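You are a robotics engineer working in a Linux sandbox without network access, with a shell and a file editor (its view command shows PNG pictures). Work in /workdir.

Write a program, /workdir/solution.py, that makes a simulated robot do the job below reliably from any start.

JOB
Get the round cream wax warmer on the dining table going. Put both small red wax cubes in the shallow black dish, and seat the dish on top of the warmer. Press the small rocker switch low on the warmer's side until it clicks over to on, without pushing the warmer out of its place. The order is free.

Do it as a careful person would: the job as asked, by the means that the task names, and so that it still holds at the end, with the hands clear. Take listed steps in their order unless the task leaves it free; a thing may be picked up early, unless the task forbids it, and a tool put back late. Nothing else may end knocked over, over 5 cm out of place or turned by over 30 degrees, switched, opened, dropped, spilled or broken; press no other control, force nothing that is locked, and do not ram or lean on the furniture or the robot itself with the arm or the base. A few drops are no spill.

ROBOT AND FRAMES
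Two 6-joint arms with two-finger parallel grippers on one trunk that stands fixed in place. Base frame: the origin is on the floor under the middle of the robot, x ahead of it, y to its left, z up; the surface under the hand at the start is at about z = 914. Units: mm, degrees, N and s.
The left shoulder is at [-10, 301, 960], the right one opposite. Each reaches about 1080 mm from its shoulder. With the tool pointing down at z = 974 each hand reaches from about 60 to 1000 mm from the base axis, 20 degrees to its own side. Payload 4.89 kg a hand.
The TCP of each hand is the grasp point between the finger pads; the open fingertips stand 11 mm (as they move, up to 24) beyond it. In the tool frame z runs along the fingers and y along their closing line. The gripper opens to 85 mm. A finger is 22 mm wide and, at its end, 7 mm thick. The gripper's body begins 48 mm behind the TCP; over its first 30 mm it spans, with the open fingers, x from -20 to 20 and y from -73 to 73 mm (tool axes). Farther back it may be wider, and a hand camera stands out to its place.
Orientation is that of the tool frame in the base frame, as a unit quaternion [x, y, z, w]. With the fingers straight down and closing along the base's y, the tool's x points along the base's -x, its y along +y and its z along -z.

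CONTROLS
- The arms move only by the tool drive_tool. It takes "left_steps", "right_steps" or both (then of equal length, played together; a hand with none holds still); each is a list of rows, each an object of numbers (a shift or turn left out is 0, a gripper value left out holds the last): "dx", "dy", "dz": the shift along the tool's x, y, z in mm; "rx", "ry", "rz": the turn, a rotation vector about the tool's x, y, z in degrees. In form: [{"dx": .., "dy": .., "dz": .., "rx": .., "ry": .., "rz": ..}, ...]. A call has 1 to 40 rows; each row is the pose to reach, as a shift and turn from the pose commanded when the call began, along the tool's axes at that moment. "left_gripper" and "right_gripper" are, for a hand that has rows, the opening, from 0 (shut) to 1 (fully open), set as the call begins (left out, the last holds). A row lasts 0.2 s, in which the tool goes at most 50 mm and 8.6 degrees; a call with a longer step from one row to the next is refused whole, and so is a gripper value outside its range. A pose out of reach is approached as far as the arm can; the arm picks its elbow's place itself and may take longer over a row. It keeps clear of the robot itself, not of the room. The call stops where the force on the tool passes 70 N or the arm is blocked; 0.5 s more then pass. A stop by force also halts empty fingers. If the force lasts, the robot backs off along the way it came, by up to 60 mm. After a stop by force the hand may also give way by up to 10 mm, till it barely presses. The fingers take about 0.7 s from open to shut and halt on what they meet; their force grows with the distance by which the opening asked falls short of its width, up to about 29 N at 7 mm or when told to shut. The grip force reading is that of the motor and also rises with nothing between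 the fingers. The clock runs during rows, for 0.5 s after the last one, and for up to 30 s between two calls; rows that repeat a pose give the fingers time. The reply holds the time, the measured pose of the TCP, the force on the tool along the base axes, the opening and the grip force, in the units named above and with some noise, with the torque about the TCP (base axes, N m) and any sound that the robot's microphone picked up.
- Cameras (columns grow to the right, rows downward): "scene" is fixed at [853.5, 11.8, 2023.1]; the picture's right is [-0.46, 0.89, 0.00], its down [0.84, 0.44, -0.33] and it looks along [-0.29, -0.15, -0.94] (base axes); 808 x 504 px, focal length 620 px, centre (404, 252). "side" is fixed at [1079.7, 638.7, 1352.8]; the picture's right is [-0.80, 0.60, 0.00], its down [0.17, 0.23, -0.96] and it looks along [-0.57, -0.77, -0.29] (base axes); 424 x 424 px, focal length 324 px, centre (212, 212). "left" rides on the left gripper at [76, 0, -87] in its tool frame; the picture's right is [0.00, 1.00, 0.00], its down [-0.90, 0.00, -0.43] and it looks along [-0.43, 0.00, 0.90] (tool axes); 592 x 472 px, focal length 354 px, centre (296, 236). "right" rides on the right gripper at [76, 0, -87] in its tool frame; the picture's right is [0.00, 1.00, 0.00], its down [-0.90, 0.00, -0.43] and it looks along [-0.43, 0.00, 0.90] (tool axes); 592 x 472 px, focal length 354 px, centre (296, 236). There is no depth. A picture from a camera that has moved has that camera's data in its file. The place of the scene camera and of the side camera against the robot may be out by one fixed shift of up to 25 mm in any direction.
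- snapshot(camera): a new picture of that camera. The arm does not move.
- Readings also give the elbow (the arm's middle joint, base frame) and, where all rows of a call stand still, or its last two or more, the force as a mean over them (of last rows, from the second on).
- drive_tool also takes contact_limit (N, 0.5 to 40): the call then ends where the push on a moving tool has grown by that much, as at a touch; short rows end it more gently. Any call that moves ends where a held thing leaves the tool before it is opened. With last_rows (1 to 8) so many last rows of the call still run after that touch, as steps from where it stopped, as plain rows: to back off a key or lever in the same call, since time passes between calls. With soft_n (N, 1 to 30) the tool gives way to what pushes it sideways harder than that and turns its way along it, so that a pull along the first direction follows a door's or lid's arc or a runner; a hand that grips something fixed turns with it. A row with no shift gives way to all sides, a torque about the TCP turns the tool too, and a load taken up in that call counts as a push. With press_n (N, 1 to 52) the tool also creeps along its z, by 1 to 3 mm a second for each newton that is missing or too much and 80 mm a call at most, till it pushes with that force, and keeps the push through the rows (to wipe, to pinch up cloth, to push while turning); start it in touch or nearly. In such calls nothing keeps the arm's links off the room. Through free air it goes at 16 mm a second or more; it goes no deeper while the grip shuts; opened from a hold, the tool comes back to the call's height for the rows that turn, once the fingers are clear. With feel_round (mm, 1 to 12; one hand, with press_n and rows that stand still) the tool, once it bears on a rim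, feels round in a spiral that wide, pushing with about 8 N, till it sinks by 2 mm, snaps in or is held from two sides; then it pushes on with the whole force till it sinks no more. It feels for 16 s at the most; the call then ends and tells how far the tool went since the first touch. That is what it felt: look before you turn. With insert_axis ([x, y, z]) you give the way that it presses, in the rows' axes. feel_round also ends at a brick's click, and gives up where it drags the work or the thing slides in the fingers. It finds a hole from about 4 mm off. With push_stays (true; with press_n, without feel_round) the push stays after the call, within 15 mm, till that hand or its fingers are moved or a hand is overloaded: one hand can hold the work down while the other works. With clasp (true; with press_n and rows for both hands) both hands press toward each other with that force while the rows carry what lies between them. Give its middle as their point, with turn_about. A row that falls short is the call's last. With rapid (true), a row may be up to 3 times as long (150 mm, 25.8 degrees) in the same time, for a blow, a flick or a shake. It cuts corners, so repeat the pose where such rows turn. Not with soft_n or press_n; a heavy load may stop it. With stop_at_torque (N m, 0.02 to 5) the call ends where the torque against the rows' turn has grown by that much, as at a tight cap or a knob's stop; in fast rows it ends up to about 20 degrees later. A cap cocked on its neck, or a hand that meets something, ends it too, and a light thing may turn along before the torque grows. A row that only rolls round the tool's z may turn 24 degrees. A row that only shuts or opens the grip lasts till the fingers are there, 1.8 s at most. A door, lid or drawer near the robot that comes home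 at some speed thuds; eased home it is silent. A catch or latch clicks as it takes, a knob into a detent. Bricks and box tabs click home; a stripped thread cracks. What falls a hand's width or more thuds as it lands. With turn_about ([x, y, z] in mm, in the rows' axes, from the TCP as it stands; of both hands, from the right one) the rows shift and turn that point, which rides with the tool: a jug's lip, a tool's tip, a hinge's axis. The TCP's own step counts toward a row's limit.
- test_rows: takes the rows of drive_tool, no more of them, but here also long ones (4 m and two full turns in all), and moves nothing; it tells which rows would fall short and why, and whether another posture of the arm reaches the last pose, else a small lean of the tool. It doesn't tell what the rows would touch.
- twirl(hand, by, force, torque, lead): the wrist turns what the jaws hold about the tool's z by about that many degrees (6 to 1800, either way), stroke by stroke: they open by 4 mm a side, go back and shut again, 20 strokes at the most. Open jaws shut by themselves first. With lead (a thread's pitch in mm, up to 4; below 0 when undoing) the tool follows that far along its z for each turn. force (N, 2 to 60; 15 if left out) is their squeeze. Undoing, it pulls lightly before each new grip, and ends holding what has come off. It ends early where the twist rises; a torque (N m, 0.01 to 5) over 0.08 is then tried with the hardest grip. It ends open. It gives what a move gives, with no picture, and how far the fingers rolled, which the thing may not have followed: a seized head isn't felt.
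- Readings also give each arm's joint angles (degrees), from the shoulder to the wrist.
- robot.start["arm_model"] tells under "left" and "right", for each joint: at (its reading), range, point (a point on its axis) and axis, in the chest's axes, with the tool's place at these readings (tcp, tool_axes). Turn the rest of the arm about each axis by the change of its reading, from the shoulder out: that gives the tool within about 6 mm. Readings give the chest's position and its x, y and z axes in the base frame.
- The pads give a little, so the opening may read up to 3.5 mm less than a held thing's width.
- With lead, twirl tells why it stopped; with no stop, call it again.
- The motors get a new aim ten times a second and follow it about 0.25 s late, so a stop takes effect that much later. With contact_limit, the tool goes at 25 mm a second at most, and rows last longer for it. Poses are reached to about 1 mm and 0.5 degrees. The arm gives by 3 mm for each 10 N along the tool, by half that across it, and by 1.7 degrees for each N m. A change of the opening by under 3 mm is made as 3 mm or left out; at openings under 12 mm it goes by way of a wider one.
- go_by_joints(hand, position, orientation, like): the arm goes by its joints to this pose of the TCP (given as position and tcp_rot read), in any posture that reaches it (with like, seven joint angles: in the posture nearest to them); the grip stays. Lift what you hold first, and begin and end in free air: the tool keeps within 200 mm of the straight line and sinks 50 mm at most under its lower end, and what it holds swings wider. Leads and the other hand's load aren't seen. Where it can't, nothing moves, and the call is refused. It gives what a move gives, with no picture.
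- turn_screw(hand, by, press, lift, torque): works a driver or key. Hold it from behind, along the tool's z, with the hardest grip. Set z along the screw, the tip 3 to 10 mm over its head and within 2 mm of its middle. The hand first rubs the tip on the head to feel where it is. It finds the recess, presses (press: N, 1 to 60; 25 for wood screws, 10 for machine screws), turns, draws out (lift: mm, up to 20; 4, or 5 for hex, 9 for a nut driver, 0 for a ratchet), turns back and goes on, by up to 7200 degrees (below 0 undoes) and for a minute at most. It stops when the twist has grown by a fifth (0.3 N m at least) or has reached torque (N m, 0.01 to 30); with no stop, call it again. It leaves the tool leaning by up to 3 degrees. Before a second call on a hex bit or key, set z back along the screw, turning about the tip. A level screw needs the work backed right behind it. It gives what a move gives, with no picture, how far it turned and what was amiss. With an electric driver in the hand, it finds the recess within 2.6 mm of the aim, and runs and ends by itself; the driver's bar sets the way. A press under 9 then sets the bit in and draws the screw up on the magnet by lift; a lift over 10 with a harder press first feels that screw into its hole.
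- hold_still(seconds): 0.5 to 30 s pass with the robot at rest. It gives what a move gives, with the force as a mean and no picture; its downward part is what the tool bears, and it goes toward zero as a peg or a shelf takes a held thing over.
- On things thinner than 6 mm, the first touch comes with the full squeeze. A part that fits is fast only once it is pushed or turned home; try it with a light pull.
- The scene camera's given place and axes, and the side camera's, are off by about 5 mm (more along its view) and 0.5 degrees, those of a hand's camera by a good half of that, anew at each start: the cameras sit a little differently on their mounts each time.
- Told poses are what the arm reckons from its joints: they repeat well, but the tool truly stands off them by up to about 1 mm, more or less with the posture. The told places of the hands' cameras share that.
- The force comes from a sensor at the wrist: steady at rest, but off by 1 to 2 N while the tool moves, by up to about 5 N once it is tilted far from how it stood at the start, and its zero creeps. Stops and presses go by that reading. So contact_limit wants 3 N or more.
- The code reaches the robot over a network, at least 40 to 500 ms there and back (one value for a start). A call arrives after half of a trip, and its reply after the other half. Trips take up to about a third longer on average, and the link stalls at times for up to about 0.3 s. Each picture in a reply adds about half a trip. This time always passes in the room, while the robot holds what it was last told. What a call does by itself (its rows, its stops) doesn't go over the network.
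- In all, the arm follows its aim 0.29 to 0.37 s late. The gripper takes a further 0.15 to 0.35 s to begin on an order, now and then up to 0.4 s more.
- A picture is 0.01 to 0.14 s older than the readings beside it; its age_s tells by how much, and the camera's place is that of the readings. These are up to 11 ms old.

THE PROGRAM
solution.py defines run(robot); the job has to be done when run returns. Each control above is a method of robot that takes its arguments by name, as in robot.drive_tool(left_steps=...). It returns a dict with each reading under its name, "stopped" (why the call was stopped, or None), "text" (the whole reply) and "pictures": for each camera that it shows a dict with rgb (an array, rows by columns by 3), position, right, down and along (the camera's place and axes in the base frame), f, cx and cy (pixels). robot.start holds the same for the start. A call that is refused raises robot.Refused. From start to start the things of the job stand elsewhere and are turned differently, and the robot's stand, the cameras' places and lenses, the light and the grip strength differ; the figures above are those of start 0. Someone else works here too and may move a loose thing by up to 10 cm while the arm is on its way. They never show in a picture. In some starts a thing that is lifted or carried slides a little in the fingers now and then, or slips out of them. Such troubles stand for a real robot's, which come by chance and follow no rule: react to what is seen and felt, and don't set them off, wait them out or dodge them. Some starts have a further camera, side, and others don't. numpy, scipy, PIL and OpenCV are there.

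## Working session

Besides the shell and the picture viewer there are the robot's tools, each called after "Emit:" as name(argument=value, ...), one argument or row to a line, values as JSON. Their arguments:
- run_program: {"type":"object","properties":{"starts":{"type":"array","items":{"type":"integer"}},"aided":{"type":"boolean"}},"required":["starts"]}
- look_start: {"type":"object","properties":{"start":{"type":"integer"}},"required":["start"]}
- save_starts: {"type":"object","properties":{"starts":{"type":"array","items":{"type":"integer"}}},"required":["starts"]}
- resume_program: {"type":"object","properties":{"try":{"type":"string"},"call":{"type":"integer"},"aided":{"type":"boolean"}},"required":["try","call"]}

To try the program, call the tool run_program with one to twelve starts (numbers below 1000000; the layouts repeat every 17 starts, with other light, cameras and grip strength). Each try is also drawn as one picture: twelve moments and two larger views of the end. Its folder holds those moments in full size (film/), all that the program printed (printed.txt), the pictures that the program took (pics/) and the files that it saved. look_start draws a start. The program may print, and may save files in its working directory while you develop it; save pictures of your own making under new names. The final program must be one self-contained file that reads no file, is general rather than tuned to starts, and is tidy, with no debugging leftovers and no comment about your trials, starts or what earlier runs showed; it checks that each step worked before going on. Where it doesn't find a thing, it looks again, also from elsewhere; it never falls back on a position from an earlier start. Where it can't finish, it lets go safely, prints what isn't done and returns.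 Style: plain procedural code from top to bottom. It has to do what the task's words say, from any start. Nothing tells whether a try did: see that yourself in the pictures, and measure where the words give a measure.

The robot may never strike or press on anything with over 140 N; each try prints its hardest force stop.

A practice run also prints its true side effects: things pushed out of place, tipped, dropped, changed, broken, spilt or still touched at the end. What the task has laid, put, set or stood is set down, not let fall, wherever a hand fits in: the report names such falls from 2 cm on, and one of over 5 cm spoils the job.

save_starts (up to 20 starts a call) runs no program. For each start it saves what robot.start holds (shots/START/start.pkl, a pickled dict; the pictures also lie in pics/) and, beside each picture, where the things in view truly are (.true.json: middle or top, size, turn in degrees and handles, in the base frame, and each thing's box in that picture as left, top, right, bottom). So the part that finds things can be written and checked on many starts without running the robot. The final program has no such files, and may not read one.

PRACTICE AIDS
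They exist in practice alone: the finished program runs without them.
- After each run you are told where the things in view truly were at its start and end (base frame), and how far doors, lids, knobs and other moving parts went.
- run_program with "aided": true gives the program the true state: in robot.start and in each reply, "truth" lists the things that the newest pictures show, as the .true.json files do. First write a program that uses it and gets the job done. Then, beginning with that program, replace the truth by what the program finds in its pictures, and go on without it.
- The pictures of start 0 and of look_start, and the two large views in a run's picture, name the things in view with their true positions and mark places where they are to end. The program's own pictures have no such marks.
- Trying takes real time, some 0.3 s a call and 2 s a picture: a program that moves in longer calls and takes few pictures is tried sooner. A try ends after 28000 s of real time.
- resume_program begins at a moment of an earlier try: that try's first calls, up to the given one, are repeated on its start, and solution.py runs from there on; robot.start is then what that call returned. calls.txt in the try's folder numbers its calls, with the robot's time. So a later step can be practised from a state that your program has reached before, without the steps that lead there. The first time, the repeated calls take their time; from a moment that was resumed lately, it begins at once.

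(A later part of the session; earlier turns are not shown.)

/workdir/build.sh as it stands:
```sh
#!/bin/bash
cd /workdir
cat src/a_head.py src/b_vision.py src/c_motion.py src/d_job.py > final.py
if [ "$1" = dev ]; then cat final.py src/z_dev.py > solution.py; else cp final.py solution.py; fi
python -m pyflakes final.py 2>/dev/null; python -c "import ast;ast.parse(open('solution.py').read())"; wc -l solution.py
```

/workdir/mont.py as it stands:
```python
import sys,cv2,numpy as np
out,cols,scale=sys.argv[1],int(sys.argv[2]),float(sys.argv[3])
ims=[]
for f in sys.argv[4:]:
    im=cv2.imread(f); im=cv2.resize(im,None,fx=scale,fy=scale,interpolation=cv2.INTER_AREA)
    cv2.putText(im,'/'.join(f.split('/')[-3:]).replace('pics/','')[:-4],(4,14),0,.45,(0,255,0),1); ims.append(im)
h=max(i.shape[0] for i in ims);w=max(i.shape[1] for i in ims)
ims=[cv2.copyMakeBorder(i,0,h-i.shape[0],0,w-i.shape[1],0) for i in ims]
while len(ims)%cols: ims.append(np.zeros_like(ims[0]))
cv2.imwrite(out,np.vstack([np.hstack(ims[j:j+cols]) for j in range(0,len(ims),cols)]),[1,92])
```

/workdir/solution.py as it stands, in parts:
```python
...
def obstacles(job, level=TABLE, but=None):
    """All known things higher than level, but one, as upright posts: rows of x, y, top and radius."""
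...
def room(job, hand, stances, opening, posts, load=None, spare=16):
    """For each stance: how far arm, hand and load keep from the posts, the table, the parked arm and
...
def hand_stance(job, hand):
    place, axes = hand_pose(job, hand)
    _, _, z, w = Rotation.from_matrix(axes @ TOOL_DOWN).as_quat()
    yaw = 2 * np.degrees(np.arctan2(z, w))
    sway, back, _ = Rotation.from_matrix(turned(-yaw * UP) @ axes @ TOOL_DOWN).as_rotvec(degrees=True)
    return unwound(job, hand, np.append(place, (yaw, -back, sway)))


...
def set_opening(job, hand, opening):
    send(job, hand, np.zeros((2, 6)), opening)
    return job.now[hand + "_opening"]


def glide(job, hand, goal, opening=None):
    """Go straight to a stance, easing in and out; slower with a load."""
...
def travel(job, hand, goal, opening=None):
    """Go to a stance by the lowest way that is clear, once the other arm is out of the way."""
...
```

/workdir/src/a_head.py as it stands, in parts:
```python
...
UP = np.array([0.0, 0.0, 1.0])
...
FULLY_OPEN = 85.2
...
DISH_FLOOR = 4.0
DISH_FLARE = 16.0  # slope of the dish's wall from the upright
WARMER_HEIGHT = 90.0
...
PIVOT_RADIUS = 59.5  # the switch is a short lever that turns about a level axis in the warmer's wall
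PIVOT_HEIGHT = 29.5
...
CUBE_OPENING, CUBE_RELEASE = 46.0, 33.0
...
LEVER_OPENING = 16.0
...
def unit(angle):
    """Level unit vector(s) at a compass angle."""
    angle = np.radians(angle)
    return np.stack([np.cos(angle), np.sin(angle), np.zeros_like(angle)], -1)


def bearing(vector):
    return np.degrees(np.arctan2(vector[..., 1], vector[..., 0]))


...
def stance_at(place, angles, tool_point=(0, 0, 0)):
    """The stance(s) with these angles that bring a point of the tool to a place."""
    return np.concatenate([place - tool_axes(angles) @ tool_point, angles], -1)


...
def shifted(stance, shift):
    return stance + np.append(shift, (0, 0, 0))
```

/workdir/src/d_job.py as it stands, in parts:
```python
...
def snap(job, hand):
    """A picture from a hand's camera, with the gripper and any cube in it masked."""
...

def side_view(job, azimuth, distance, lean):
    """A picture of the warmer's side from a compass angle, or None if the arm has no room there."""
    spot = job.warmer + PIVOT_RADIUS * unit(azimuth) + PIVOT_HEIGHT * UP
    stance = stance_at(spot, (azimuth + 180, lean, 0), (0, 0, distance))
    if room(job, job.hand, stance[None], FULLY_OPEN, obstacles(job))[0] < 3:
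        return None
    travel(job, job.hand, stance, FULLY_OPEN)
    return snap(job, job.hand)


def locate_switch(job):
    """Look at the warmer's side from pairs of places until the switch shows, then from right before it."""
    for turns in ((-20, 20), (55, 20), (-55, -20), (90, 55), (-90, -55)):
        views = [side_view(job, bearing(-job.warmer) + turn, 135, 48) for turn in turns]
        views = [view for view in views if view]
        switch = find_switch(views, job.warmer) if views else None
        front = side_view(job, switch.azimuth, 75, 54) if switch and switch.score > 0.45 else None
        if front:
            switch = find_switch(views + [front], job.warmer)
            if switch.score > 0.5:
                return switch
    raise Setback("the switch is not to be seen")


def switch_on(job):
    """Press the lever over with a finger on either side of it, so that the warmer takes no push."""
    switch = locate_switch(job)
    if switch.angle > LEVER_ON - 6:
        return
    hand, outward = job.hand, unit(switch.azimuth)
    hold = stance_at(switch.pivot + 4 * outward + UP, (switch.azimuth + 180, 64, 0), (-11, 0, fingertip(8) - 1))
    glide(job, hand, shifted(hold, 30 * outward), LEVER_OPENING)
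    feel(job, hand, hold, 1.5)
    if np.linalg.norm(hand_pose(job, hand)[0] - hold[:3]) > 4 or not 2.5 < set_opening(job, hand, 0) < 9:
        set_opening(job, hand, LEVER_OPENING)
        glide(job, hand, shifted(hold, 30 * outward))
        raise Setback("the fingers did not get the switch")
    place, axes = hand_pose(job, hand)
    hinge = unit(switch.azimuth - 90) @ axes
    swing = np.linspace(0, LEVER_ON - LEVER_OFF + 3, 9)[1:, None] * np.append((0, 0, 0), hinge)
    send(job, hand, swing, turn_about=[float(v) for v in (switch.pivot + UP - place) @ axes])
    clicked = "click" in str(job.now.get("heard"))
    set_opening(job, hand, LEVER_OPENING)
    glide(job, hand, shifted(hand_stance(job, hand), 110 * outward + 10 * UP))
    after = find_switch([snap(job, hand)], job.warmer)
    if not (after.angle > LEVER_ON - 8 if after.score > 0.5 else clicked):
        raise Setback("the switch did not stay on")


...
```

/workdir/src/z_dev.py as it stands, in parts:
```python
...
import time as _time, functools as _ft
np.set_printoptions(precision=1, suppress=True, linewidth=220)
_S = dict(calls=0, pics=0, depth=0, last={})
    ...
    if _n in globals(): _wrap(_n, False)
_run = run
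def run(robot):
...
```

```bash
cd /workdir && ls runs/012_start1 && grep -v truth runs/012_start1/printed.txt | cut -c1-230
```

```text
calls.txt
film
film.png
pics
printed.txt
solution.py
 fit_mount -> [-3.1  1.9 -0.9 -0.1 -0.  -0.3] (0.40s)
 fit_mount -> [-0.2 -1.1  2.6 -0.4  0.1  0. ] (0.22s)
#1 t=4.4 L n=15 at [ 370.   398.7 1254.6] F [-0.1 -0.3 -0.2] op 85.2   
#2 t=6.2 R n=5 at [ 370.1 -399.4 1253.9] F [ 0.   0.  -0.3] op 85.2   
>locate_warmer
  >park
  #3 PIC 1 scene
   red_blobs -> [[[507.7 155.8 914. ], 28.26], [[632.2 -89.7 914. ], 28.20], [[1054.9 -199.5  914. ], 64.16]] (0.01s)
   red_blobs -> [[[507.7 155.8 914. ], 28.26], [[632.2 -89.7 914. ], 28.20], [[1054.9 -199.5  914. ], 64.16]] (0.01s)
   find_warmer -> [ 891.4 -476.1  986.5] (0.25s)
   spot_dishes -> [[ 712. -198.  914.], [336. -90. 914.], [632. 392. 914.]] (0.30s)
   cheapest -> [right, [ 843.7 -444.  1197.5  -33.9   24.     0. ]] (0.00s)
  #4 t=11.7 R n=19 at [ 843.5 -443.6 1196.1] F [-1.7  0.1  0.5] op 85.2   
  #5 PIC 2 right
   find_warmer -> [ 899.5 -479.7  978.1] (0.18s)
>locate_dish
   cheapest -> [right, [ 723.3 -207.9 1034.   -41.2    0.     0. ]] (0.00s)
  #6 t=15.5 R n=13 at [ 725.1 -207.2 1033.5] F [-0.2 -0.6  0. ] op 85.2   
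  #7 PIC 3 right
   find_dish -> [ 717.2 -201.2  914. ] (0.03s)
   find_cubes -> [] (0.00s)
   find_cubes -> [] (0.01s)
>locate_cube
   cheapest -> [right, [632.2 -89.7 940.6   0.    0.    0. ]] (0.00s)
   cheapest -> [right, [ 645.2  -97.2 1034.   -30.     0.     0. ]] (0.00s)
  #8 t=18.4 R n=7 at [ 645.5  -96.9 1034.7] F [-0.2 -0.6 -0.1] op 85.2   
  #9 PIC 4 right
   find_cubes -> [<place=[636.  -92.2 914. ] yaw=45.00 score=0.99>] (0.17s)
 locate_cube -> <place=[636.  -92.2 914. ] yaw=45.00 score=0.99> (0.54s)
>take_cube
   cheapest -> [right, [636.  -92.2 940.6  45.    0.    0. ]] (0.00s)
  #10 t=24.1 R n=21 at [635.6 -92.2 984.8] F [-0.3 -0.4  0.2] op 46.5   
  #11 PIC 5 right
   find_cubes -> [<place=[635.  -91.7 914. ] yaw=47.00 score=0.91>] (0.13s)
  #12 t=25.9 R n=3 at [634.8 -92.  965.8] F [-0.5 -0.3  0.4] op 45.9   
  #13 t=28.3 R n=8 at [635.6 -92.  940.5] F [-0.3 -0.4  0.3] op 46.5 c  
  #14 PIC 6 right
   find_cubes -> [<place=[636.2 -90.7 914. ] yaw=47.00 score=0.89>] (0.14s)
  >grip
    #15 t=30.3 R n=2 at [635.4 -91.8 940.7] F [-0.2 -0.2  0.3] op 23.9   
    #16 t=31.9 R n=4 at [635.4 -92.  972. ] F [-0.2 -0.5 -0.7] op 23.9   
>put_in_dish
   cheapest -> [right, [ 730.1 -194.2  944.5   30.    -0.4   -0.1]] (0.00s)
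  #17 t=34.8 R n=10 at [ 747.6 -183.5  999.6] F [-0.6  0.1 -0.3] op 23.9   
  #18 PIC 7 right
   find_dish -> [ 716.1 -199.5  914. ] (0.03s)
   find_cubes -> [] (0.00s)
   find_cubes -> [] (0.01s)
   cheapest -> [right, [ 729.  -192.5  944.5   30.    -0.4   -0.1]] (0.00s)
  >lower
    #19 t=36.8 R n=4 at [ 729.4 -193.   970.1] F [-0.2  0.1 -0.1] op 23.9   
    #20 t=41.4 R n=22 at [ 729.1 -192.9  944.8] F [-0.3  0.1  0.8] op 23.9 c stopped in row 20 (right hand): the force on the tool changed by as much as was asked; the 
   lower -> 0.30 (0.03s)
  #21 PIC 8 right
   find_dish -> [ 715.8 -200.5  914. ] (0.01s)
  >release
    #22 t=43.3 R n=2 at [ 729.1 -193.   944.8] F [-0.5  0.1  0.3] op 32.9   
    #23 t=44.9 R n=4 at [ 729.1 -192.2  989.9] F [-0.4 -0.3 -0.5] op 32.9   
>locate_dish
   cheapest -> [right, [ 730.3 -194.7 1034.    18.6    0.     0. ]] (0.00s)
  #24 t=46.7 R n=5 at [ 730.2 -194.3 1033.7] F [-0.2 -0.6 -0.4] op 85.2   
  #25 PIC 9 right
   find_dish -> [ 715.  -199.9  914. ] (0.04s)
   find_cubes -> [<place=[ 729.5 -192.7  918. ] yaw=33.00 score=0.74>] (0.11s)
   find_cubes -> [<place=[ 731.5 -192.2  914. ] yaw=34.00 score=0.77>] (0.15s)
>locate_cube
   cheapest -> [right, [507.7 155.8 940.6   0.    0.    0. ]] (0.00s)
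   cheapest -> [right, [ 521.6  161.4 1034.    22.1    0.     0. ]] (0.00s)
  #26 t=51.8 R n=17 at [ 521.6  161.  1034.9] F [-0.3 -0.5 -0.1] op 85.2   
  #27 PIC 10 right
   find_cubes -> [<place=[507.7 155.  914. ] yaw=49.00 score=0.97>] (0.13s)
 locate_cube -> <place=[507.7 155.  914. ] yaw=49.00 score=0.97> (0.49s)
>take_cube
   cheapest -> [right, [507.7 155.  940.6  49.    0.    0. ]] (0.00s)
  #28 t=55.1 R n=9 at [507.4 154.5 986.4] F [-0.3 -0.1  0.3] op 46.5   
  #29 PIC 11 right
   find_cubes -> [<place=[507.2 155.  914. ] yaw=49.00 score=0.90>] (0.13s)
  #30 t=56.9 R n=3 at [506.9 155.2 965. ] F [-0.4 -0.2  0.3] op 46.5   
  #31 t=59.3 R n=8 at [507.6 155.  941.2] F [-0.5  0.   0.3] op 46.5 c  
  #32 PIC 12 right
   find_cubes -> [<place=[507.2 155.3 914. ] yaw=49.00 score=0.91>] (0.14s)
  >grip
    #33 t=61.5 R n=2 at [507.5 155.  941.2] F [-0.7  0.   0.1] op 23.9   
    #34 t=63.0 R n=4 at [507.3 155.1 973. ] F [-0.6 -0.3 -0.7] op 23.9   
>put_in_dish
   cheapest -> [right, [ 701.4 -208.3  945.2   30.     0.     0.1]] (0.00s)
  #35 t=69.0 R n=25 at [ 745.5 -182.2  998.2] F [-0.4  0.  -0.4] op 23.9   
  #36 PIC 13 right
   find_dish -> [ 715.3 -199.6  914. ] (0.04s)
   find_cubes -> [<place=[ 731.3 -191.6  918. ] yaw=30.00 score=0.74>] (0.11s)
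   find_cubes -> [<place=[ 730.5 -192.1  914. ] yaw=30.00 score=0.81>] (0.13s)
   cheapest -> [right, [ 701.7 -208.   945.2   30.     0.     0.1]] (0.00s)
  >lower
    #37 t=71.5 R n=6 at [ 701.6 -208.3  971. ] F [-0.3 -0.1  0. ] op 23.9   
    #38 t=76.1 R n=22 at [ 701.9 -208.5  945.2] F [-0.2 -0.4  0.9] op 23.9 c stopped in row 19 (right hand): the force on the tool changed by as much as was asked; the 
   lower -> 0.00 (0.03s)
  #39 PIC 14 right
   find_dish -> [ 716.4 -200.6  914. ] (0.01s)
  >release
    #40 t=77.9 R n=2 at [ 701.9 -208.5  945.3] F [-0.4 -0.3  0.4] op 32.9   
    #41 t=79.5 R n=4 at [ 701.9 -208.6  990.1] F [-0.5 -0.5 -0.5] op 32.9   
>locate_dish
   cheapest -> [right, [ 729.5 -194.8 1034.    18.6    0.     0. ]] (0.00s)
  #42 t=81.4 R n=5 at [ 729.2 -194.9 1034.2] F [-0.4 -0.4 -0.6] op 85.2   
  #43 PIC 15 right
   find_dish -> [ 714.9 -200.   914. ] (0.04s)
   find_cubes -> [<place=[ 702.1 -208.   918. ] yaw=29.00 score=0.85>, <place=[ 729.1 -192.8  918. ] yaw=33.00 score=0.71>] (0.20s)
   find_cubes -> [<place=[ 703.9 -208.5  914. ] yaw=30.00 score=0.79>, <place=[ 730.9 -192.   914. ] yaw=35.00 score=0.74>] (0.22s)
>take_dish
   cheapest -> [right, [ 698.9 -156.1  943.8   20.     0.   -16. ]] (0.00s)
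  #44 t=84.4 R n=7 at [ 694.4 -144.2  986.6] F [-0.7 -0.5  0.4] op 18.3   
  #45 PIC 16 right
   find_dish -> [ 716.6 -201.1  914. ] (0.04s)
   find_cubes -> [<place=[ 729.6 -193.1  918. ] yaw=30.00 score=0.62>, <place=[ 702.1 -208.6  918. ] yaw=30.00 score=0.73>] (0.16s)
   find_cubes -> [<place=[ 705.3 -210.6  914. ] yaw=30.00 score=0.78>, <place=[ 733.6 -194.6  914. ] yaw=28.00 score=0.69>] (0.25s)
   cheapest -> [right, [ 693.2 -160.6  943.8   30.     0.   -16. ]] (0.00s)
  #46 t=86.9 R n=5 at [ 690.3 -154.7  968.3] F [-0.9 -0.1  0.2] op 18.3   
  #47 t=89.7 R n=10 at [ 693.6 -160.7  943.8] F [-1.3  0.2  0.7] op 18.3 c  
  #48 PIC 17 right
   find_dish -> [ 716.3 -200.7  914. ] (0.01s)
  >grip
    #49 t=91.8 R n=2 at [ 693.5 -160.7  943.7] F [-1.3  0.1  0.4] op 5.9   
    #50 t=93.4 R n=4 at [ 693.1 -161.1  976.1] F [-1.1 -0.2 -1.4] op 5.9   
>seat_dish
   cheapest -> [right, [ 859.4 -456.1 1097.9   60.    -0.3  -16. ]] (0.00s)
  #51 t=97.0 R n=14 at [ 704.7 -373.2  976.3] F [-1.2  0.4 -0.4] op 5.9   
  >lower
    #52 t=99.8 R n=10 at [ 704.5 -373.  1123.9] F [-1.  -0.3 -0.9] op 5.9   
    #53 t=103.0 R n=12 at [ 859.7 -456.8 1124.1] F [-1.6  0.3 -0.5] op 5.3   
    #54 t=104.5 R n=3 at [ 859.3 -455.7 1124.3] F [-1.2 -0.2 -0.7] op 5.3   
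    #55 t=109.3 R n=22 at [ 859.7 -455.9 1096.1] F [-1.2 -0.2  1.5] op 5.3 c stopped in row 21 (right hand): the force on the tool changed by as much as was asked; the 
   lower -> -1.81 (0.07s)
  #56 PIC 18 right
   find_dish -> [ 895.3 -481.5 1068.1] (0.01s)
  >lower
    #57 t=111.2 R n=4 at [ 863.5 -455.7 1124.2] F [-1.3 -0.1 -1.4] op 5.3   
    #58 t=116.0 R n=22 at [ 863.6 -455.6 1096.5] F [-1.   0.   1.3] op 5.3 c stopped in row 21 (right hand): the force on the tool changed by as much as was asked; the 
   lower -> -1.41 (0.03s)
  #59 PIC 19 right
   find_dish -> [ 899.  -481.1 1068.1] (0.01s)
  >release
    #60 t=117.9 R n=2 at [ 863.6 -455.6 1096.5] F [-1.   0.   0.7] op 18.0   
    #61 t=119.5 R n=4 at [ 852.  -449.6 1139.9] F [-0.8  0.  -0.1] op 18.0   
>locate_dish
   cheapest -> [right, [ 874.6 -459.5 1183.8  -34.    24.     0. ]] (0.00s)
  #62 t=125.7 R n=27 at [ 874.9 -459.5 1183.2] F [-1.8  0.3  0.4] op 84.9   
  #63 PIC 20 right
   find_dish -> [ 900.7 -480.8 1068.1] (0.02s)
   find_cubes -> [<place=[ 908.4 -467.3 1072.1] yaw=52.00 score=0.91>, <place=[ 890.9 -493.  1072.1] yaw=55.00 score=0.92>] (0.23s)
>switch_on
  >locate_switch
    #64 t=129.0 R n=10 at [ 792.9 -362.2 1098.4] F [-2.7  0.1  1.6] op 84.9   
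    #65 PIC 21 right
    #66 t=132.5 R n=12 at [ 740.9 -458.1 1098.7] F [-2.   1.5  1.8] op 84.9   
    #67 PIC 22 right
     find_switch -> <pivot=[ 844.9 -459.9 1007.4] azimuth=159.15 angle=-20.00 score=0.67> (0.18s)
    #68 t=134.9 R n=6 at [ 786.7 -436.8 1051. ] F [-3.  1.  2.] op 84.9   
    #69 PIC 23 right
     find_switch -> <pivot=[ 844.9 -459.9 1007.1] azimuth=159.08 angle=-20.00 score=0.71> (0.26s)
   locate_switch -> <pivot=[ 844.9 -459.9 1007.1] azimuth=159.08 angle=-20.00 score=0.71> (0.57s)
  #70 t=137.2 R n=5 at [ 789.  -439.3 1009.2] F [-3.4  1.4  2.8] op 16.1   
  #71 t=141.8 R n=19 at [ 817.6 -448.6 1008.3] F [-3.7  1.3  2.3] op 16.1 c  
  #72 t=143.4 R n=2 at [ 817.3 -448.4 1008.3] F [-1.3  0.8  5. ] op 5.6   
  #73 t=145.8 R n=8 at [ 824.9 -451.8 1027.7] F [-0.5  0.1  0. ] op 5.6   click
  #74 t=147.2 R n=2 at [ 824.8 -451.8 1028.6] F [-1.7  0.2  0.3] op 16.1   
  #75 t=149.2 R n=6 at [ 721.8 -412.3 1038.5] F [-0.9  0.2  0.7] op 16.1   
  #76 PIC 24 right
   find_switch -> <pivot=[ 843.  -457.9 1007.6] azimuth=157.99 angle=20.00 score=0.62> (0.11s)
Done: the warmer is loaded and on.
```

View /workdir/runs/012_start1/film.png

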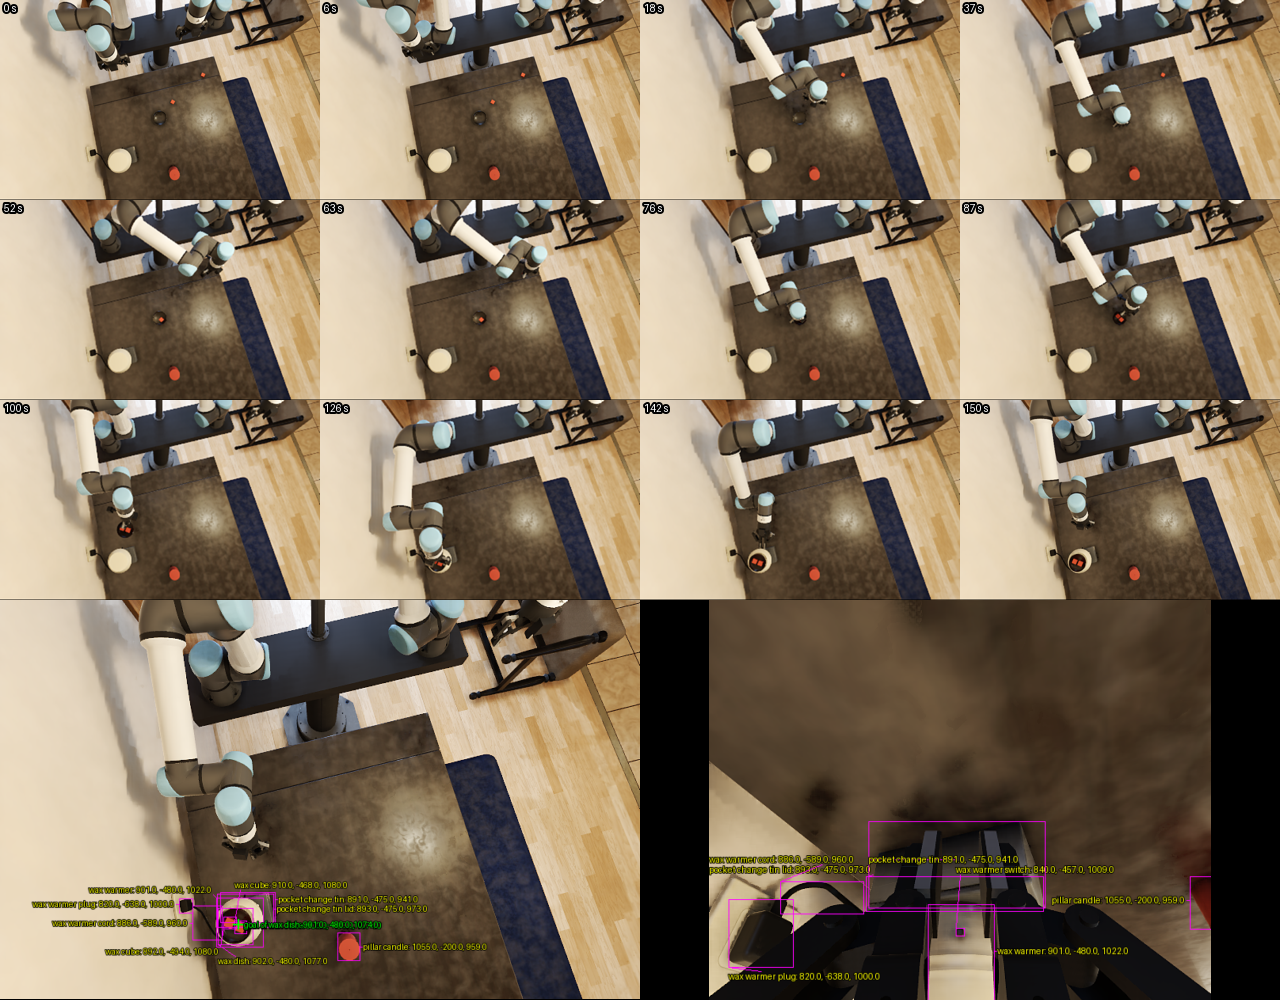

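```bash
cd /workdir && grep -A1 -E '#(4[7-9]|5[0-9]|6[0-3]) ' runs/012_start1/printed.txt | cut -c1-250; ls runs/012_start1/pics | head -20; python mont.py /tmp/m.jpg 4 0.8 $(ls runs/012_start1/pics/*right.png | sed -n '6,8p;14,21p;24p')
```

```text
  #47 t=89.7 R n=10 at [ 693.6 -160.7  943.8] F [-1.3  0.2  0.7] op 18.3 c  
     truth: cube [701.0, -209.0, 927.0] z[918.0, 936.0] y-60.0; dish [716.0, -201.0, 924.0] z[914.0, 934.0] y-143.0; cube [729.0, -193.0, 927.0] z[918.0, 936.0] y120.0; warmer [900.0, -480.0, 1022.0] z[977.0, 1067.0] y-170.0
  #48 PIC 17 right
     truth: cube [701.0, -209.0, 927.0] z[918.0, 936.0] y-60.0; dish [716.0, -201.0, 924.0] z[914.0, 934.0] y-143.0; cube [729.0, -193.0, 927.0] z[918.0, 936.0] y120.0; warmer [900.0, -480.0, 1022.0] z[977.0, 1067.0] y-170.0
--
    #49 t=91.8 R n=2 at [ 693.5 -160.7  943.7] F [-1.3  0.1  0.4] op 5.9   
       truth: cube [700.0, -209.0, 928.0] z[918.0, 937.0] y-63.0; dish [715.0, -201.0, 925.0] z[914.0, 937.0] y-144.0; cube [727.0, -194.0, 928.0] z[919.0, 937.0] y117.0; warmer [900.0, -480.0, 1022.0] z[977.0, 1067.0] y-170.0
    #50 t=93.4 R n=4 at [ 693.1 -161.1  976.1] F [-1.1 -0.2 -1.4] op 5.9   
       truth: cube [699.0, -209.0, 960.0] z[951.0, 970.0] y-63.0; dish [715.0, -201.0, 958.0] z[946.0, 969.0] y-144.0; cube [727.0, -194.0, 961.0] z[951.0, 970.0] y117.0; warmer [900.0, -480.0, 1022.0] z[977.0, 1067.0] y-170.0
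--
  #51 t=97.0 R n=14 at [ 704.7 -373.2  976.3] F [-1.2  0.4 -0.4] op 5.9   
     truth: cube [734.0, -411.0, 961.0] z[951.0, 970.0] y-33.0; dish [744.0, -397.0, 958.0] z[947.0, 970.0] y-114.0; cube [751.0, -384.0, 961.0] z[951.0, 970.0] y147.0; warmer [900.0, -480.0, 1022.0] z[977.0, 1067.0] y-170.0
--
    #52 t=99.8 R n=10 at [ 704.5 -373.  1123.9] F [-1.  -0.3 -0.9] op 5.9   
       truth: cube [734.0, -411.0, 1108.0] z[1099.0, 1118.0] y-33.0; dish [744.0, -397.0, 1106.0] z[1094.0, 1117.0] y-114.0; cube [750.0, -385.0, 1108.0] z[1099.0, 1118.0] y147.0; warmer [900.0, -480.0, 1022.0] z[977.0, 1067.0] y-170.0
    #53 t=103.0 R n=12 at [ 859.7 -456.8 1124.1] F [-1.6  0.3 -0.5] op 5.3   
       truth: cube [888.0, -495.0, 1108.0] z[1099.0, 1117.0] y-36.0; dish [898.0, -481.0, 1105.0] z[1095.0, 1116.0] y-118.0; cube [906.0, -469.0, 1108.0] z[1099.0, 1117.0] y145.0; warmer [900.0, -480.0, 1022.0] z[977.0, 1067.0] y-170.0
    #54 t=104.5 R n=3 at [ 859.3 -455.7 1124.3] F [-1.2 -0.2 -0.7] op 5.3   
       truth: cube [887.0, -494.0, 1108.0] z[1098.0, 1117.0] y-36.0; dish [897.0, -481.0, 1105.0] z[1093.0, 1116.0] y-118.0; cube [905.0, -468.0, 1107.0] z[1098.0, 1116.0] y145.0; warmer [900.0, -480.0, 1022.0] z[977.0, 1067.0] y-170.0
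    #55 t=109.3 R n=22 at [ 859.7 -455.9 1096.1] F [-1.2 -0.2  1.5] op 5.3 c stopped in row 21 (right hand): the force on the tool changed by as much as was asked; the 
       truth: cube [888.0, -494.0, 1080.0] z[1071.0, 1089.0] y-36.0; dish [898.0, -481.0, 1077.0] z[1067.0, 1088.0] y-118.0; cube [906.0, -468.0, 1080.0] z[1071.0, 1089.0] y145.0; warmer [900.0, -480.0, 1022.0] z[977.0, 1067.0] y-170.0
--
  #56 PIC 18 right
     truth: cube [888.0, -494.0, 1080.0] z[1071.0, 1089.0] y-36.0; dish [898.0, -481.0, 1077.0] z[1067.0, 1088.0] y-118.0; cube [906.0, -468.0, 1080.0] z[1071.0, 1089.0] y145.0; warmer [900.0, -480.0, 1022.0] z[977.0, 1067.0] y-170.0; warmer switch [
--
    #57 t=111.2 R n=4 at [ 863.5 -455.7 1124.2] F [-1.3 -0.1 -1.4] op 5.3   
       truth: cube [892.0, -494.0, 1108.0] z[1099.0, 1117.0] y-35.0; dish [902.0, -480.0, 1105.0] z[1094.0, 1116.0] y-118.0; cube [910.0, -467.0, 1107.0] z[1098.0, 1117.0] y146.0; warmer [900.0, -480.0, 1022.0] z[977.0, 1067.0] y-170.0; warmer switch
    #58 t=116.0 R n=22 at [ 863.6 -455.6 1096.5] F [-1.   0.   1.3] op 5.3 c stopped in row 21 (right hand): the force on the tool changed by as much as was asked; the 
       truth: cube [892.0, -494.0, 1080.0] z[1071.0, 1089.0] y-36.0; dish [902.0, -481.0, 1077.0] z[1067.0, 1088.0] y-118.0; cube [909.0, -468.0, 1080.0] z[1071.0, 1089.0] y145.0; warmer [900.0, -480.0, 1022.0] z[977.0, 1067.0] y-170.0; warmer switch
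--
  #59 PIC 19 right
     truth: cube [892.0, -494.0, 1080.0] z[1071.0, 1089.0] y-36.0; dish [902.0, -481.0, 1077.0] z[1067.0, 1088.0] y-118.0; cube [909.0, -468.0, 1080.0] z[1071.0, 1089.0] y145.0; warmer [900.0, -480.0, 1022.0] z[977.0, 1067.0] y-170.0; warmer switch [
--
    #60 t=117.9 R n=2 at [ 863.6 -455.6 1096.5] F [-1.   0.   0.7] op 18.0   
       truth: cube [891.0, -493.0, 1080.0] z[1071.0, 1089.0] y-36.0; dish [901.0, -480.0, 1077.0] z[1067.0, 1087.0] y-118.0; cube [908.0, -467.0, 1080.0] z[1071.0, 1089.0] y145.0; warmer [900.0, -480.0, 1022.0] z[977.0, 1067.0] y-170.0; warmer switch
    #61 t=119.5 R n=4 at [ 852.  -449.6 1139.9] F [-0.8  0.  -0.1] op 18.0   
       truth: cube [891.0, -493.0, 1080.0] z[1071.0, 1089.0] y-36.0; dish [901.0, -480.0, 1077.0] z[1067.0, 1087.0] y-118.0; cube [908.0, -467.0, 1080.0] z[1071.0, 1089.0] y145.0; warmer [900.0, -480.0, 1022.0] z[977.0, 1067.0] y-170.0; warmer switch
--
  #62 t=125.7 R n=27 at [ 874.9 -459.5 1183.2] F [-1.8  0.3  0.4] op 84.9   
     truth: cube [891.0, -493.0, 1080.0] z[1071.0, 1089.0] y-36.0; dish [901.0, -480.0, 1077.0] z[1067.0, 1087.0] y-118.0; cube [908.0, -467.0, 1080.0] z[1071.0, 1089.0] y145.0; warmer [900.0, -480.0, 1022.0] z[977.0, 1067.0] y-170.0; warmer switch [
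  #63 PIC 20 right
     truth: cube [891.0, -493.0, 1080.0] z[1071.0, 1089.0] y-36.0; dish [901.0, -480.0, 1077.0] z[1067.0, 1087.0] y-118.0; cube [908.0, -467.0, 1080.0] z[1071.0, 1089.0] y145.0; warmer [900.0, -480.0, 1022.0] z[977.0, 1067.0] y-170.0; warmer switch [
000_left.json
000_left.png
000_right.json
000_right.png
000_scene.json
000_scene.png
000_side.json
000_side.png
004_scene.json
004_scene.png
007_right.json
007_right.png
009_right.json
009_right.png
012_right.json
012_right.png
015_right.json
015_right.png
018_right.json
018_right.png
```

View /tmp/m.jpg

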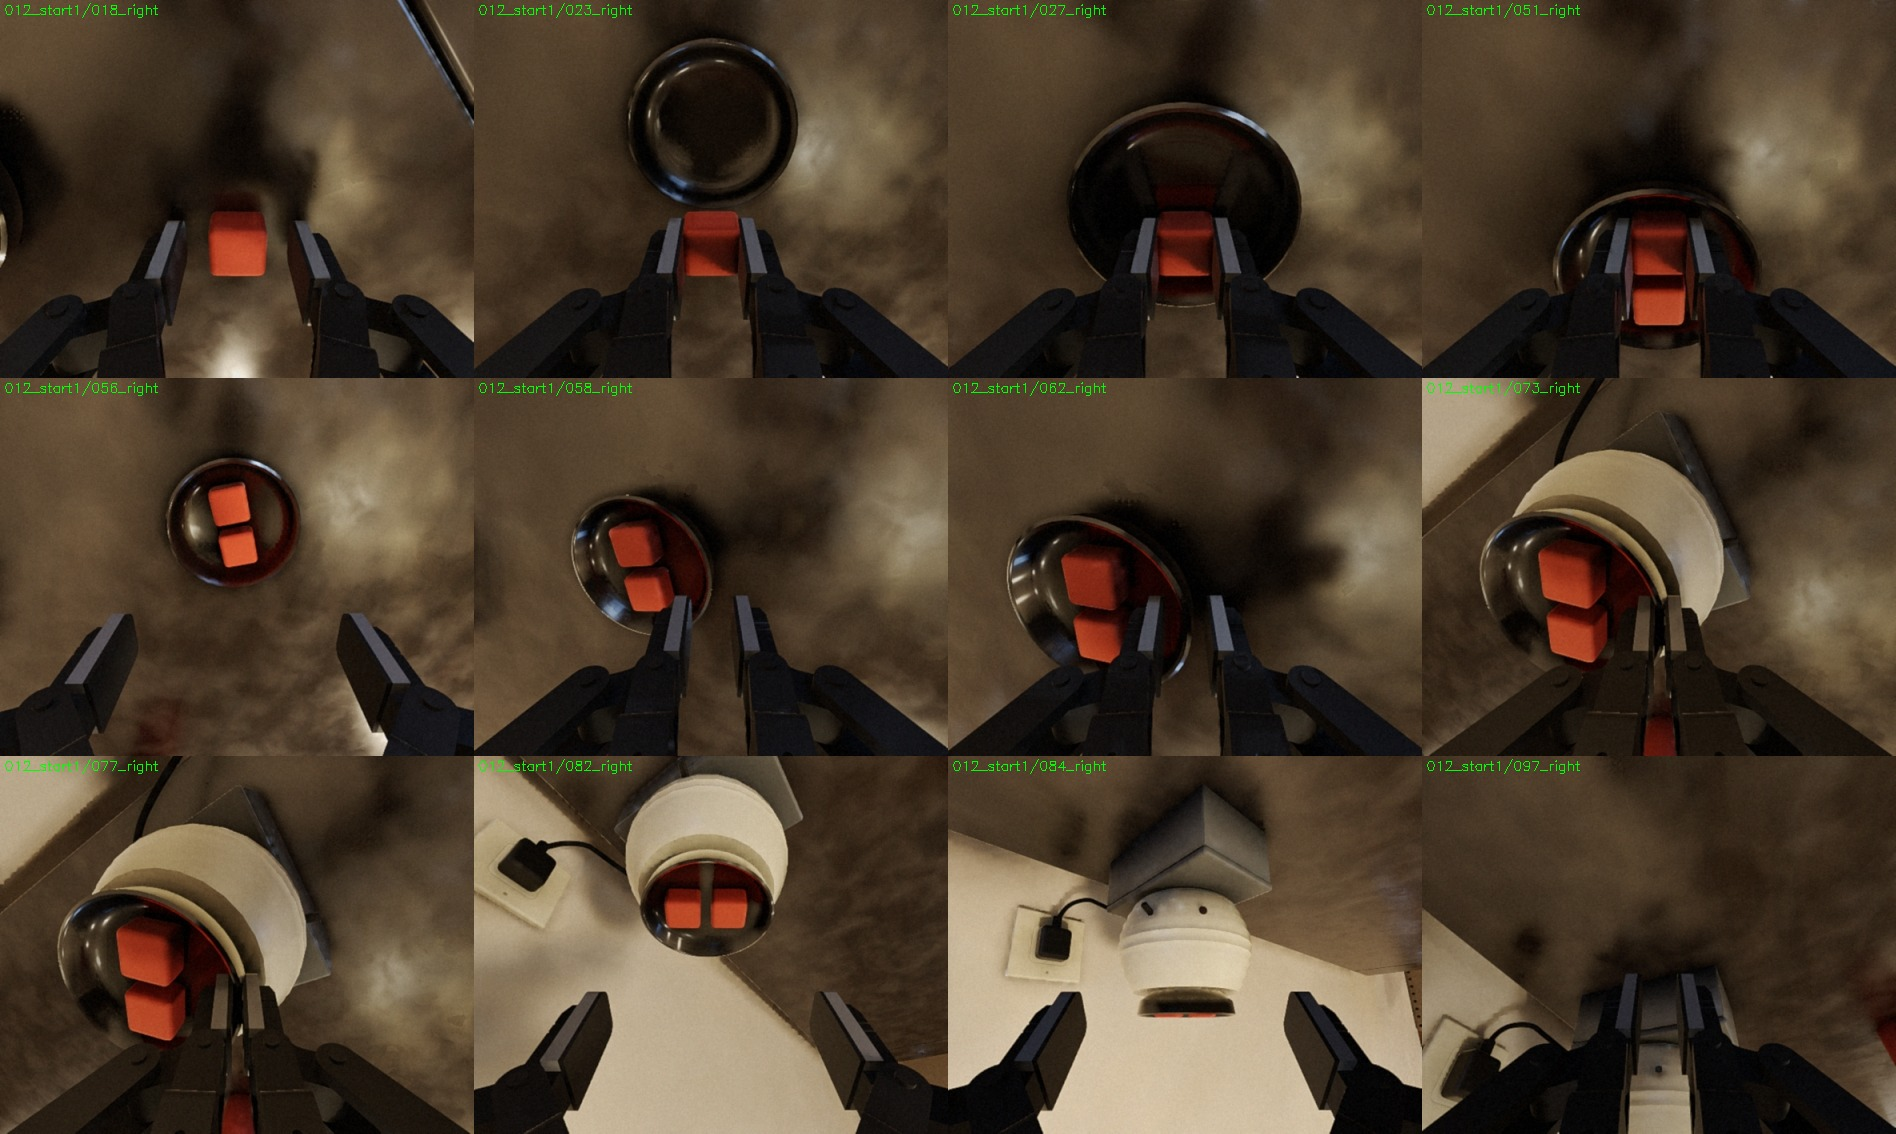

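```bash
cd /workdir && python - <<'EOF'
s=open('src/d_job.py').read()
old=s[s.index('def side_view'):s.index('def locate_switch')]
new='''def side_stance(job, azimuth, distance, lean):
    spot = job.warmer + PIVOT_RADIUS * unit(azimuth) + PIVOT_HEIGHT * UP
    return stance_at(spot, (azimuth + 180, lean, 0), (0, 0, distance))


def side_view(job, stance):
    """A picture from a stance beside the warmer, or None if the arm has no room there."""
    if room(job, job.hand, stance[None], FULLY_OPEN, obstacles(job))[0] < 3:
        return None
    travel(job, job.hand, stance, FULLY_OPEN)
    return snap(job, job.hand)


'''
s=s.replace(old,new)
s=s.replace("side_view(job, bearing(-job.warmer) + turn, 135, 48)","side_view(job, side_stance(job, bearing(-job.warmer) + turn, 135, 48))")
s=s.replace("side_view(job, switch.azimuth, 75, 54)","side_view(job, side_stance(job, switch.azimuth, 75, 54))")
s=s.replace('''    set_opening(job, hand, LEVER_OPENING)
    glide(job, hand, shifted(hand_stance(job, hand), 110 * outward + 10 * UP))
''','''    set_opening(job, hand, CUBE_OPENING)
    glide(job, hand, side_stance(job, switch.azimuth, 140, 42), FULLY_OPEN)
''')
open('src/d_job.py','w').write(s)
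s=open('src/a_head.py').read()
s=s.replace("DISH_FLARE = 16.0","DISH_FLARE = 15.0")
open('src/a_head.py','w').write(s)
s=open('src/z_dev.py').read()
s=s.replace("np.set_printoptions","_log = open('log.txt', 'w'); _print = print\ndef _p(*a): _print(*a, file=_log, flush=True)\nnp.set_printoptions")
s=s.replace(" print("," _p(").replace("def _p(*a): _p(","def _p(*a): _print(")
s=s.replace("""    if t:
        _p('  '*_S['depth'] + '   truth:', '; '.join(f"{x['name'].replace('wax ','')} {x['centre']}" + (f" z{x['foot_top_z']} y{x['yaw']}" if 'foot_top_z' in x else f" now {x.get('now')}") for x in t if x['name'] in ('wax cube','wax dish','wax warmer','wax warmer switch')))""",
"""    if t:
        items = [(f"{x['name'].replace('wax ','')} {x['centre']}" + (f" z{x['foot_top_z']} y{x['yaw']}" if 'foot_top_z' in x else f" now {x.get('now')}")).replace('.0','') for x in t if x['name'] in ('wax cube','wax dish','wax warmer','wax warmer switch')]
        new = [i for i in items if i not in _S['last']]; _S['last'].update(dict.fromkeys(items))
        if new: _p('  '*_S['depth'] + '   truth:', '; '.join(new))""")
s=s.replace("_run = run","def print(*a): _print(*a); _p('!!', *a)\n_run = run").replace("_print = print","import builtins; _print = builtins.print")
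open('src/z_dev.py','w').write(s)
EOF
./build.sh dev; tail -45 solution.py | head -30
```

```text
1233 solution.py
_log = open('log.txt', 'w'); import builtins; _print = builtins.print
def _p(*a): _print(*a, file=_log, flush=True)
np.set_printoptions(precision=1, suppress=True, linewidth=220)
_S = dict(calls=0, pics=0, depth=0, last={})
class _Spy:
    def __init__(s, r): s._r = r; s.start = r.start; s.Refused = r.Refused; _truth(r.start)
    def drive_tool(s, **k):
        o = s._r.drive_tool(**k); _S['calls'] += 1
        h = 'left' if 'left_steps' in k else 'right'
        _p('  '*_S['depth'] + f"#{_S['calls']} t={o['clock']:.1f} {h[0].upper()} n={len(k[h+'_steps'])} at", np.array(o[h+'_position']), 'F', np.array(o[h+'_ft_force']), 'op', o[h+'_opening'], 'c' if 'contact_limit' in k else '', (o['stopped'] or '')[:90], o.get('heard') or '')
        _truth(o); return o
    def snapshot(s, **k):
        o = s._r.snapshot(**k); _S['calls'] += 1; _S['pics'] += 1
        _p('  '*_S['depth'] + f"#{_S['calls']} PIC {_S['pics']} {k['camera']}"); _truth(o); return o
def _truth(o):
    t = o.get('truth')
    if t:
        items = [(f"{x['name'].replace('wax ','')} {x['centre']}" + (f" z{x['foot_top_z']} y{x['yaw']}" if 'foot_top_z' in x else f" now {x.get('now')}")).replace('.0','') for x in t if x['name'] in ('wax cube','wax dish','wax warmer','wax warmer switch')]
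        new = [i for i in items if i not in _S['last']]; _S['last'].update(dict.fromkeys(items))
        if new: _p('  '*_S['depth'] + '   truth:', '; '.join(new))
def _fmt(v):
    if isinstance(v, SimpleNamespace): return '<' + ' '.join(f"{k}={_fmt(x)}" for k, x in vars(v).items() if k in ('place','yaw','score','pivot','azimuth','angle')) + '>'
    if isinstance(v, (list, tuple)): return '[' + ', '.join(_fmt(x) for x in v) + ']'
    if isinstance(v, (float, np.floating)): return f"{v:.2f}"
    return str(v)
def _wrap(name, enter):
    f = globals()[name]
    @_ft.wraps(f)
    def g(*a, **k):
        if enter: _p('  '*_S['depth'] + '>' + name); _S['depth'] += 1
```

Emit:
run_program(
  starts=[0,2,3,4,5,6],
  aided=true,
)

```text
start 0: the program ran to its end; ended at 178 s after 82 calls; force stops 0; side effects: none; picture: runs/013_start0/film.png
truly, at the start (base frame, mm): wax cube middle [640.0, 131.0, 923.0], turned 80.0 degrees; wax dish middle [431.0, 189.0, 924.0], turned 132.0 degrees; wax cube middle [664.0, 54.0, 923.0], turned 126.0 degrees; wax warmer middle [850.0, -430.0, 1022.0], turned -170.0 degrees; wax warmer switch middle [789.0, -408.0, 1005.0], turned to -0.0 degrees (shut 0.0, open 40.0)
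truly, at the end (base frame, mm): wax cube middle [849.0, -446.0, 1080.0], turned 150.0 degrees; wax dish middle [854.0, -434.0, 1077.0], turned 132.0 degrees; wax cube middle [866.0, -419.0, 1080.0], turned 150.0 degrees; wax warmer middle [851.0, -431.0, 1022.0], turned -171.0 degrees; wax warmer switch middle [789.0, -408.0, 1009.0], turned to 40.0 degrees (shut 0.0, open 40.0); pocket change tin lid middle [843.0, -425.0, 973.0], turned to -0.0 degrees (shut 0.0, open 108.0); pocket change tin middle [841.0, -425.0, 941.0], turned 90.0 degrees; wax warmer plug middle [770.0, -588.0, 1000.0], turned -180.0 degrees; wax warmer cord middle [836.0, -539.0, 960.0]
truly, parts that move: wax warmer switch turns from 0 (shut) to 40 (open) degrees: -0 at the start, -0 to 40 on the way, 40 at the end; pocket change tin lid turns from 0 (shut) to 108 (open) degrees: -0 at the start, -0 to -0 on the way, -0 at the end
Done: the warmer is loaded and on.

start 2: the program ran to its end; ended at 152 s after 76 calls; force stops 0; side effects: none; picture: runs/013_start2/film.png
truly, at the start (base frame, mm): wax cube middle [821.0, 150.0, 923.0], turned -89.0 degrees; wax dish middle [677.0, -116.0, 924.0], turned 91.0 degrees; wax cube middle [762.0, -42.0, 923.0], turned -69.0 degrees; wax warmer middle [950.0, -480.0, 1022.0], turned -170.0 degrees; wax warmer switch middle [889.0, -458.0, 1005.0], turned to -0.0 degrees (shut 0.0, open 40.0)
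truly, at the end (base frame, mm): wax cube middle [943.0, -495.0, 1080.0], turned 150.0 degrees; wax dish middle [950.0, -480.0, 1077.0], turned -59.0 degrees; wax cube middle [958.0, -465.0, 1080.0], turned 151.0 degrees; wax warmer middle [951.0, -480.0, 1022.0], turned -170.0 degrees; wax warmer switch middle [889.0, -458.0, 1009.0], turned to 40.0 degrees (shut 0.0, open 40.0); pocket change tin lid middle [943.0, -475.0, 973.0], turned to -0.0 degrees (shut 0.0, open 108.0); pocket change tin middle [942.0, -475.0, 941.0], turned 90.0 degrees; wax warmer plug middle [870.0, -638.0, 1000.0], turned 180.0 degrees; wax warmer cord middle [937.0, -588.0, 960.0]
truly, parts that move: wax warmer switch turns from 0 (shut) to 40 (open) degrees: -0 at the start, -0 to 40 on the way, 40 at the end; pocket change tin lid turns from 0 (shut) to 108 (open) degrees: -0 at the start, -0 to -0 on the way, -0 at the end
Done: the warmer is loaded and on.

start 3: the program ran to its end; ended at 184 s after 94 calls; force stops 0; side effects: none; picture: runs/013_start3/film.png
truly, at the start (base frame, mm): wax cube middle [600.0, -112.0, 923.0], turned -10.0 degrees; wax dish middle [435.0, -33.0, 924.0], turned 154.0 degrees; wax cube middle [713.0, -324.0, 923.0], turned -14.0 degrees; wax warmer middle [850.0, -430.0, 1022.0], turned -170.0 degrees; wax warmer switch middle [789.0, -408.0, 1005.0], turned to -0.0 degrees (shut 0.0, open 40.0)
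truly, at the end (base frame, mm): wax cube middle [861.0, -418.0, 1080.0], turned -104.0 degrees; wax dish middle [849.0, -430.0, 1077.0], turned 8.0 degrees; wax cube middle [853.0, -448.0, 1080.0], turned -98.0 degrees; wax warmer middle [850.0, -430.0, 1022.0], turned -170.0 degrees; wax warmer switch middle [789.0, -408.0, 1009.0], turned to 40.0 degrees (shut 0.0, open 40.0); pocket change tin lid middle [843.0, -425.0, 973.0], turned to -0.0 degrees (shut 0.0, open 108.0); pocket change tin middle [842.0, -425.0, 941.0], turned 90.0 degrees; wax warmer plug middle [770.0, -588.0, 1000.0], turned -180.0 degrees; wax warmer cord middle [837.0, -538.0, 960.0]; pillar candle middle [1050.0, -343.0, 959.0], turned 90.0 degrees
truly, parts that move: wax warmer switch turns from 0 (shut) to 40 (open) degrees: -0 at the start, -0 to 40 on the way, 40 at the end; pocket change tin lid turns from 0 (shut) to 108 (open) degrees: -0 at the start, -0 to -0 on the way, -0 at the end
Setback: the dish slipped out of the fingers
Setback: the dish slipped out of the fingers
Done: the warmer is loaded and on.

start 4: the program ran to its end; ended at 188 s after 88 calls; force stops 0; side effects: none; picture: runs/013_start4/film.png
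truly, at the start (base frame, mm): wax cube middle [812.0, 272.0, 923.0], turned -153.0 degrees; wax dish middle [785.0, 157.0, 924.0], turned -103.0 degrees; wax cube middle [626.0, -11.0, 923.0], turned -145.0 degrees; wax warmer middle [900.0, -430.0, 1022.0], turned -170.0 degrees; wax warmer switch middle [839.0, -408.0, 1005.0], turned to -0.0 degrees (shut 0.0, open 40.0)
truly, at the end (base frame, mm): wax cube middle [890.0, -445.0, 1080.0], turned 57.0 degrees; wax dish middle [899.0, -431.0, 1077.0], turned 173.0 degrees; wax cube middle [906.0, -421.0, 1080.0], turned 141.0 degrees; wax warmer middle [901.0, -430.0, 1022.0], turned -170.0 degrees; wax warmer switch middle [840.0, -408.0, 1009.0], turned to 40.0 degrees (shut 0.0, open 40.0); pocket change tin lid middle [893.0, -425.0, 973.0], turned to -0.0 degrees (shut 0.0, open 108.0); pocket change tin middle [891.0, -425.0, 941.0], turned 90.0 degrees; wax warmer plug middle [820.0, -588.0, 1000.0], turned 180.0 degrees; wax warmer cord middle [887.0, -538.0, 960.0]
truly, parts that move: wax warmer switch turns from 0 (shut) to 40 (open) degrees: -0 at the start, -0 to 40 on the way, 40 at the end; pocket change tin lid turns from 0 (shut) to 108 (open) degrees: -0 at the start, -0 to -0 on the way, -0 at the end
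Done: the warmer is loaded and on.

start 5: the program ran to its end; ended at 188 s after 99 calls; force stops 0; side effects: none; picture: runs/013_start5/film.png
truly, at the start (base frame, mm): wax cube middle [740.0, -89.0, 923.0], turned -169.0 degrees; wax dish middle [691.0, 24.0, 924.0], turned 85.0 degrees; wax cube middle [980.0, 121.0, 923.0], turned 148.0 degrees; wax warmer middle [950.0, -430.0, 1022.0], turned -170.0 degrees; wax warmer switch middle [889.0, -408.0, 1005.0], turned to -0.0 degrees (shut 0.0, open 40.0)
truly, at the end (base frame, mm): wax cube middle [957.0, -413.0, 1080.0], turned 63.0 degrees; wax dish middle [951.0, -426.0, 1077.0], turned -3.0 degrees; wax cube middle [942.0, -441.0, 1080.0], turned 62.0 degrees; wax warmer middle [952.0, -431.0, 1022.0], turned -171.0 degrees; wax warmer switch middle [891.0, -408.0, 1009.0], turned to 40.0 degrees (shut 0.0, open 40.0); pocket change tin lid middle [943.0, -425.0, 973.0], turned to -0.0 degrees (shut 0.0, open 108.0); pocket change tin middle [941.0, -425.0, 941.0], turned 90.0 degrees; wax warmer plug middle [870.0, -588.0, 1000.0], turned 180.0 degrees; wax warmer cord middle [937.0, -538.0, 960.0]
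truly, parts that move: wax warmer switch turns from 0 (shut) to 40 (open) degrees: -0 at the start, -0 to 40 on the way, 40 at the end; pocket change tin lid turns from 0 (shut) to 108 (open) degrees: -0 at the start, -0 to -0 on the way, -0 at the end
Done: the warmer is loaded and on.

start 6: the program ran to its end; ended at 935 s after 537 calls; force stops 0; side effects: none; picture: runs/013_start6/film.png
truly, at the start (base frame, mm): wax cube middle [640.0, -99.0, 923.0], turned 152.0 degrees; wax dish middle [703.0, -200.0, 924.0], turned 113.0 degrees; wax cube middle [752.0, 142.0, 923.0], turned 25.0 degrees; wax warmer middle [900.0, -480.0, 1022.0], turned -170.0 degrees; wax warmer switch middle [839.0, -458.0, 1005.0], turned to -0.0 degrees (shut 0.0, open 40.0)
truly, at the end (base frame, mm): wax cube middle [720.0, -197.0, 927.0], turned -165.0 degrees; wax dish middle [703.0, -200.0, 924.0], turned 113.0 degrees; wax cube middle [578.0, -120.0, 923.0], turned -10.0 degrees; wax warmer middle [900.0, -480.0, 1022.0], turned -170.0 degrees
truly, parts that move: wax warmer switch turns from 0 (shut) to 40 (open) degrees: -0 at the start, -0 to -0 on the way, -0 at the end; pocket change tin lid turns from 0 (shut) to 108 (open) degrees: -0 at the start, -0 to -0 on the way, -0 at the end
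Setback: the cube could not be set into the dish
Setback: the cube could not be set into the dish
Setback: the cube could not be set into the dish
Setback: the cube could not be set into the dish
Setback: the cube could not be set into the dish
Setback: the cube could not be set into the dish
Setback: the cube could not be set into the dish
Setback: the cube could not be set into the dish
Setback: the cube could not be set into the dish
Setback: the cube could not be set into the dish
Not done: putting both cubes in the dish and seating it on the warmer; switching the warmer on
```

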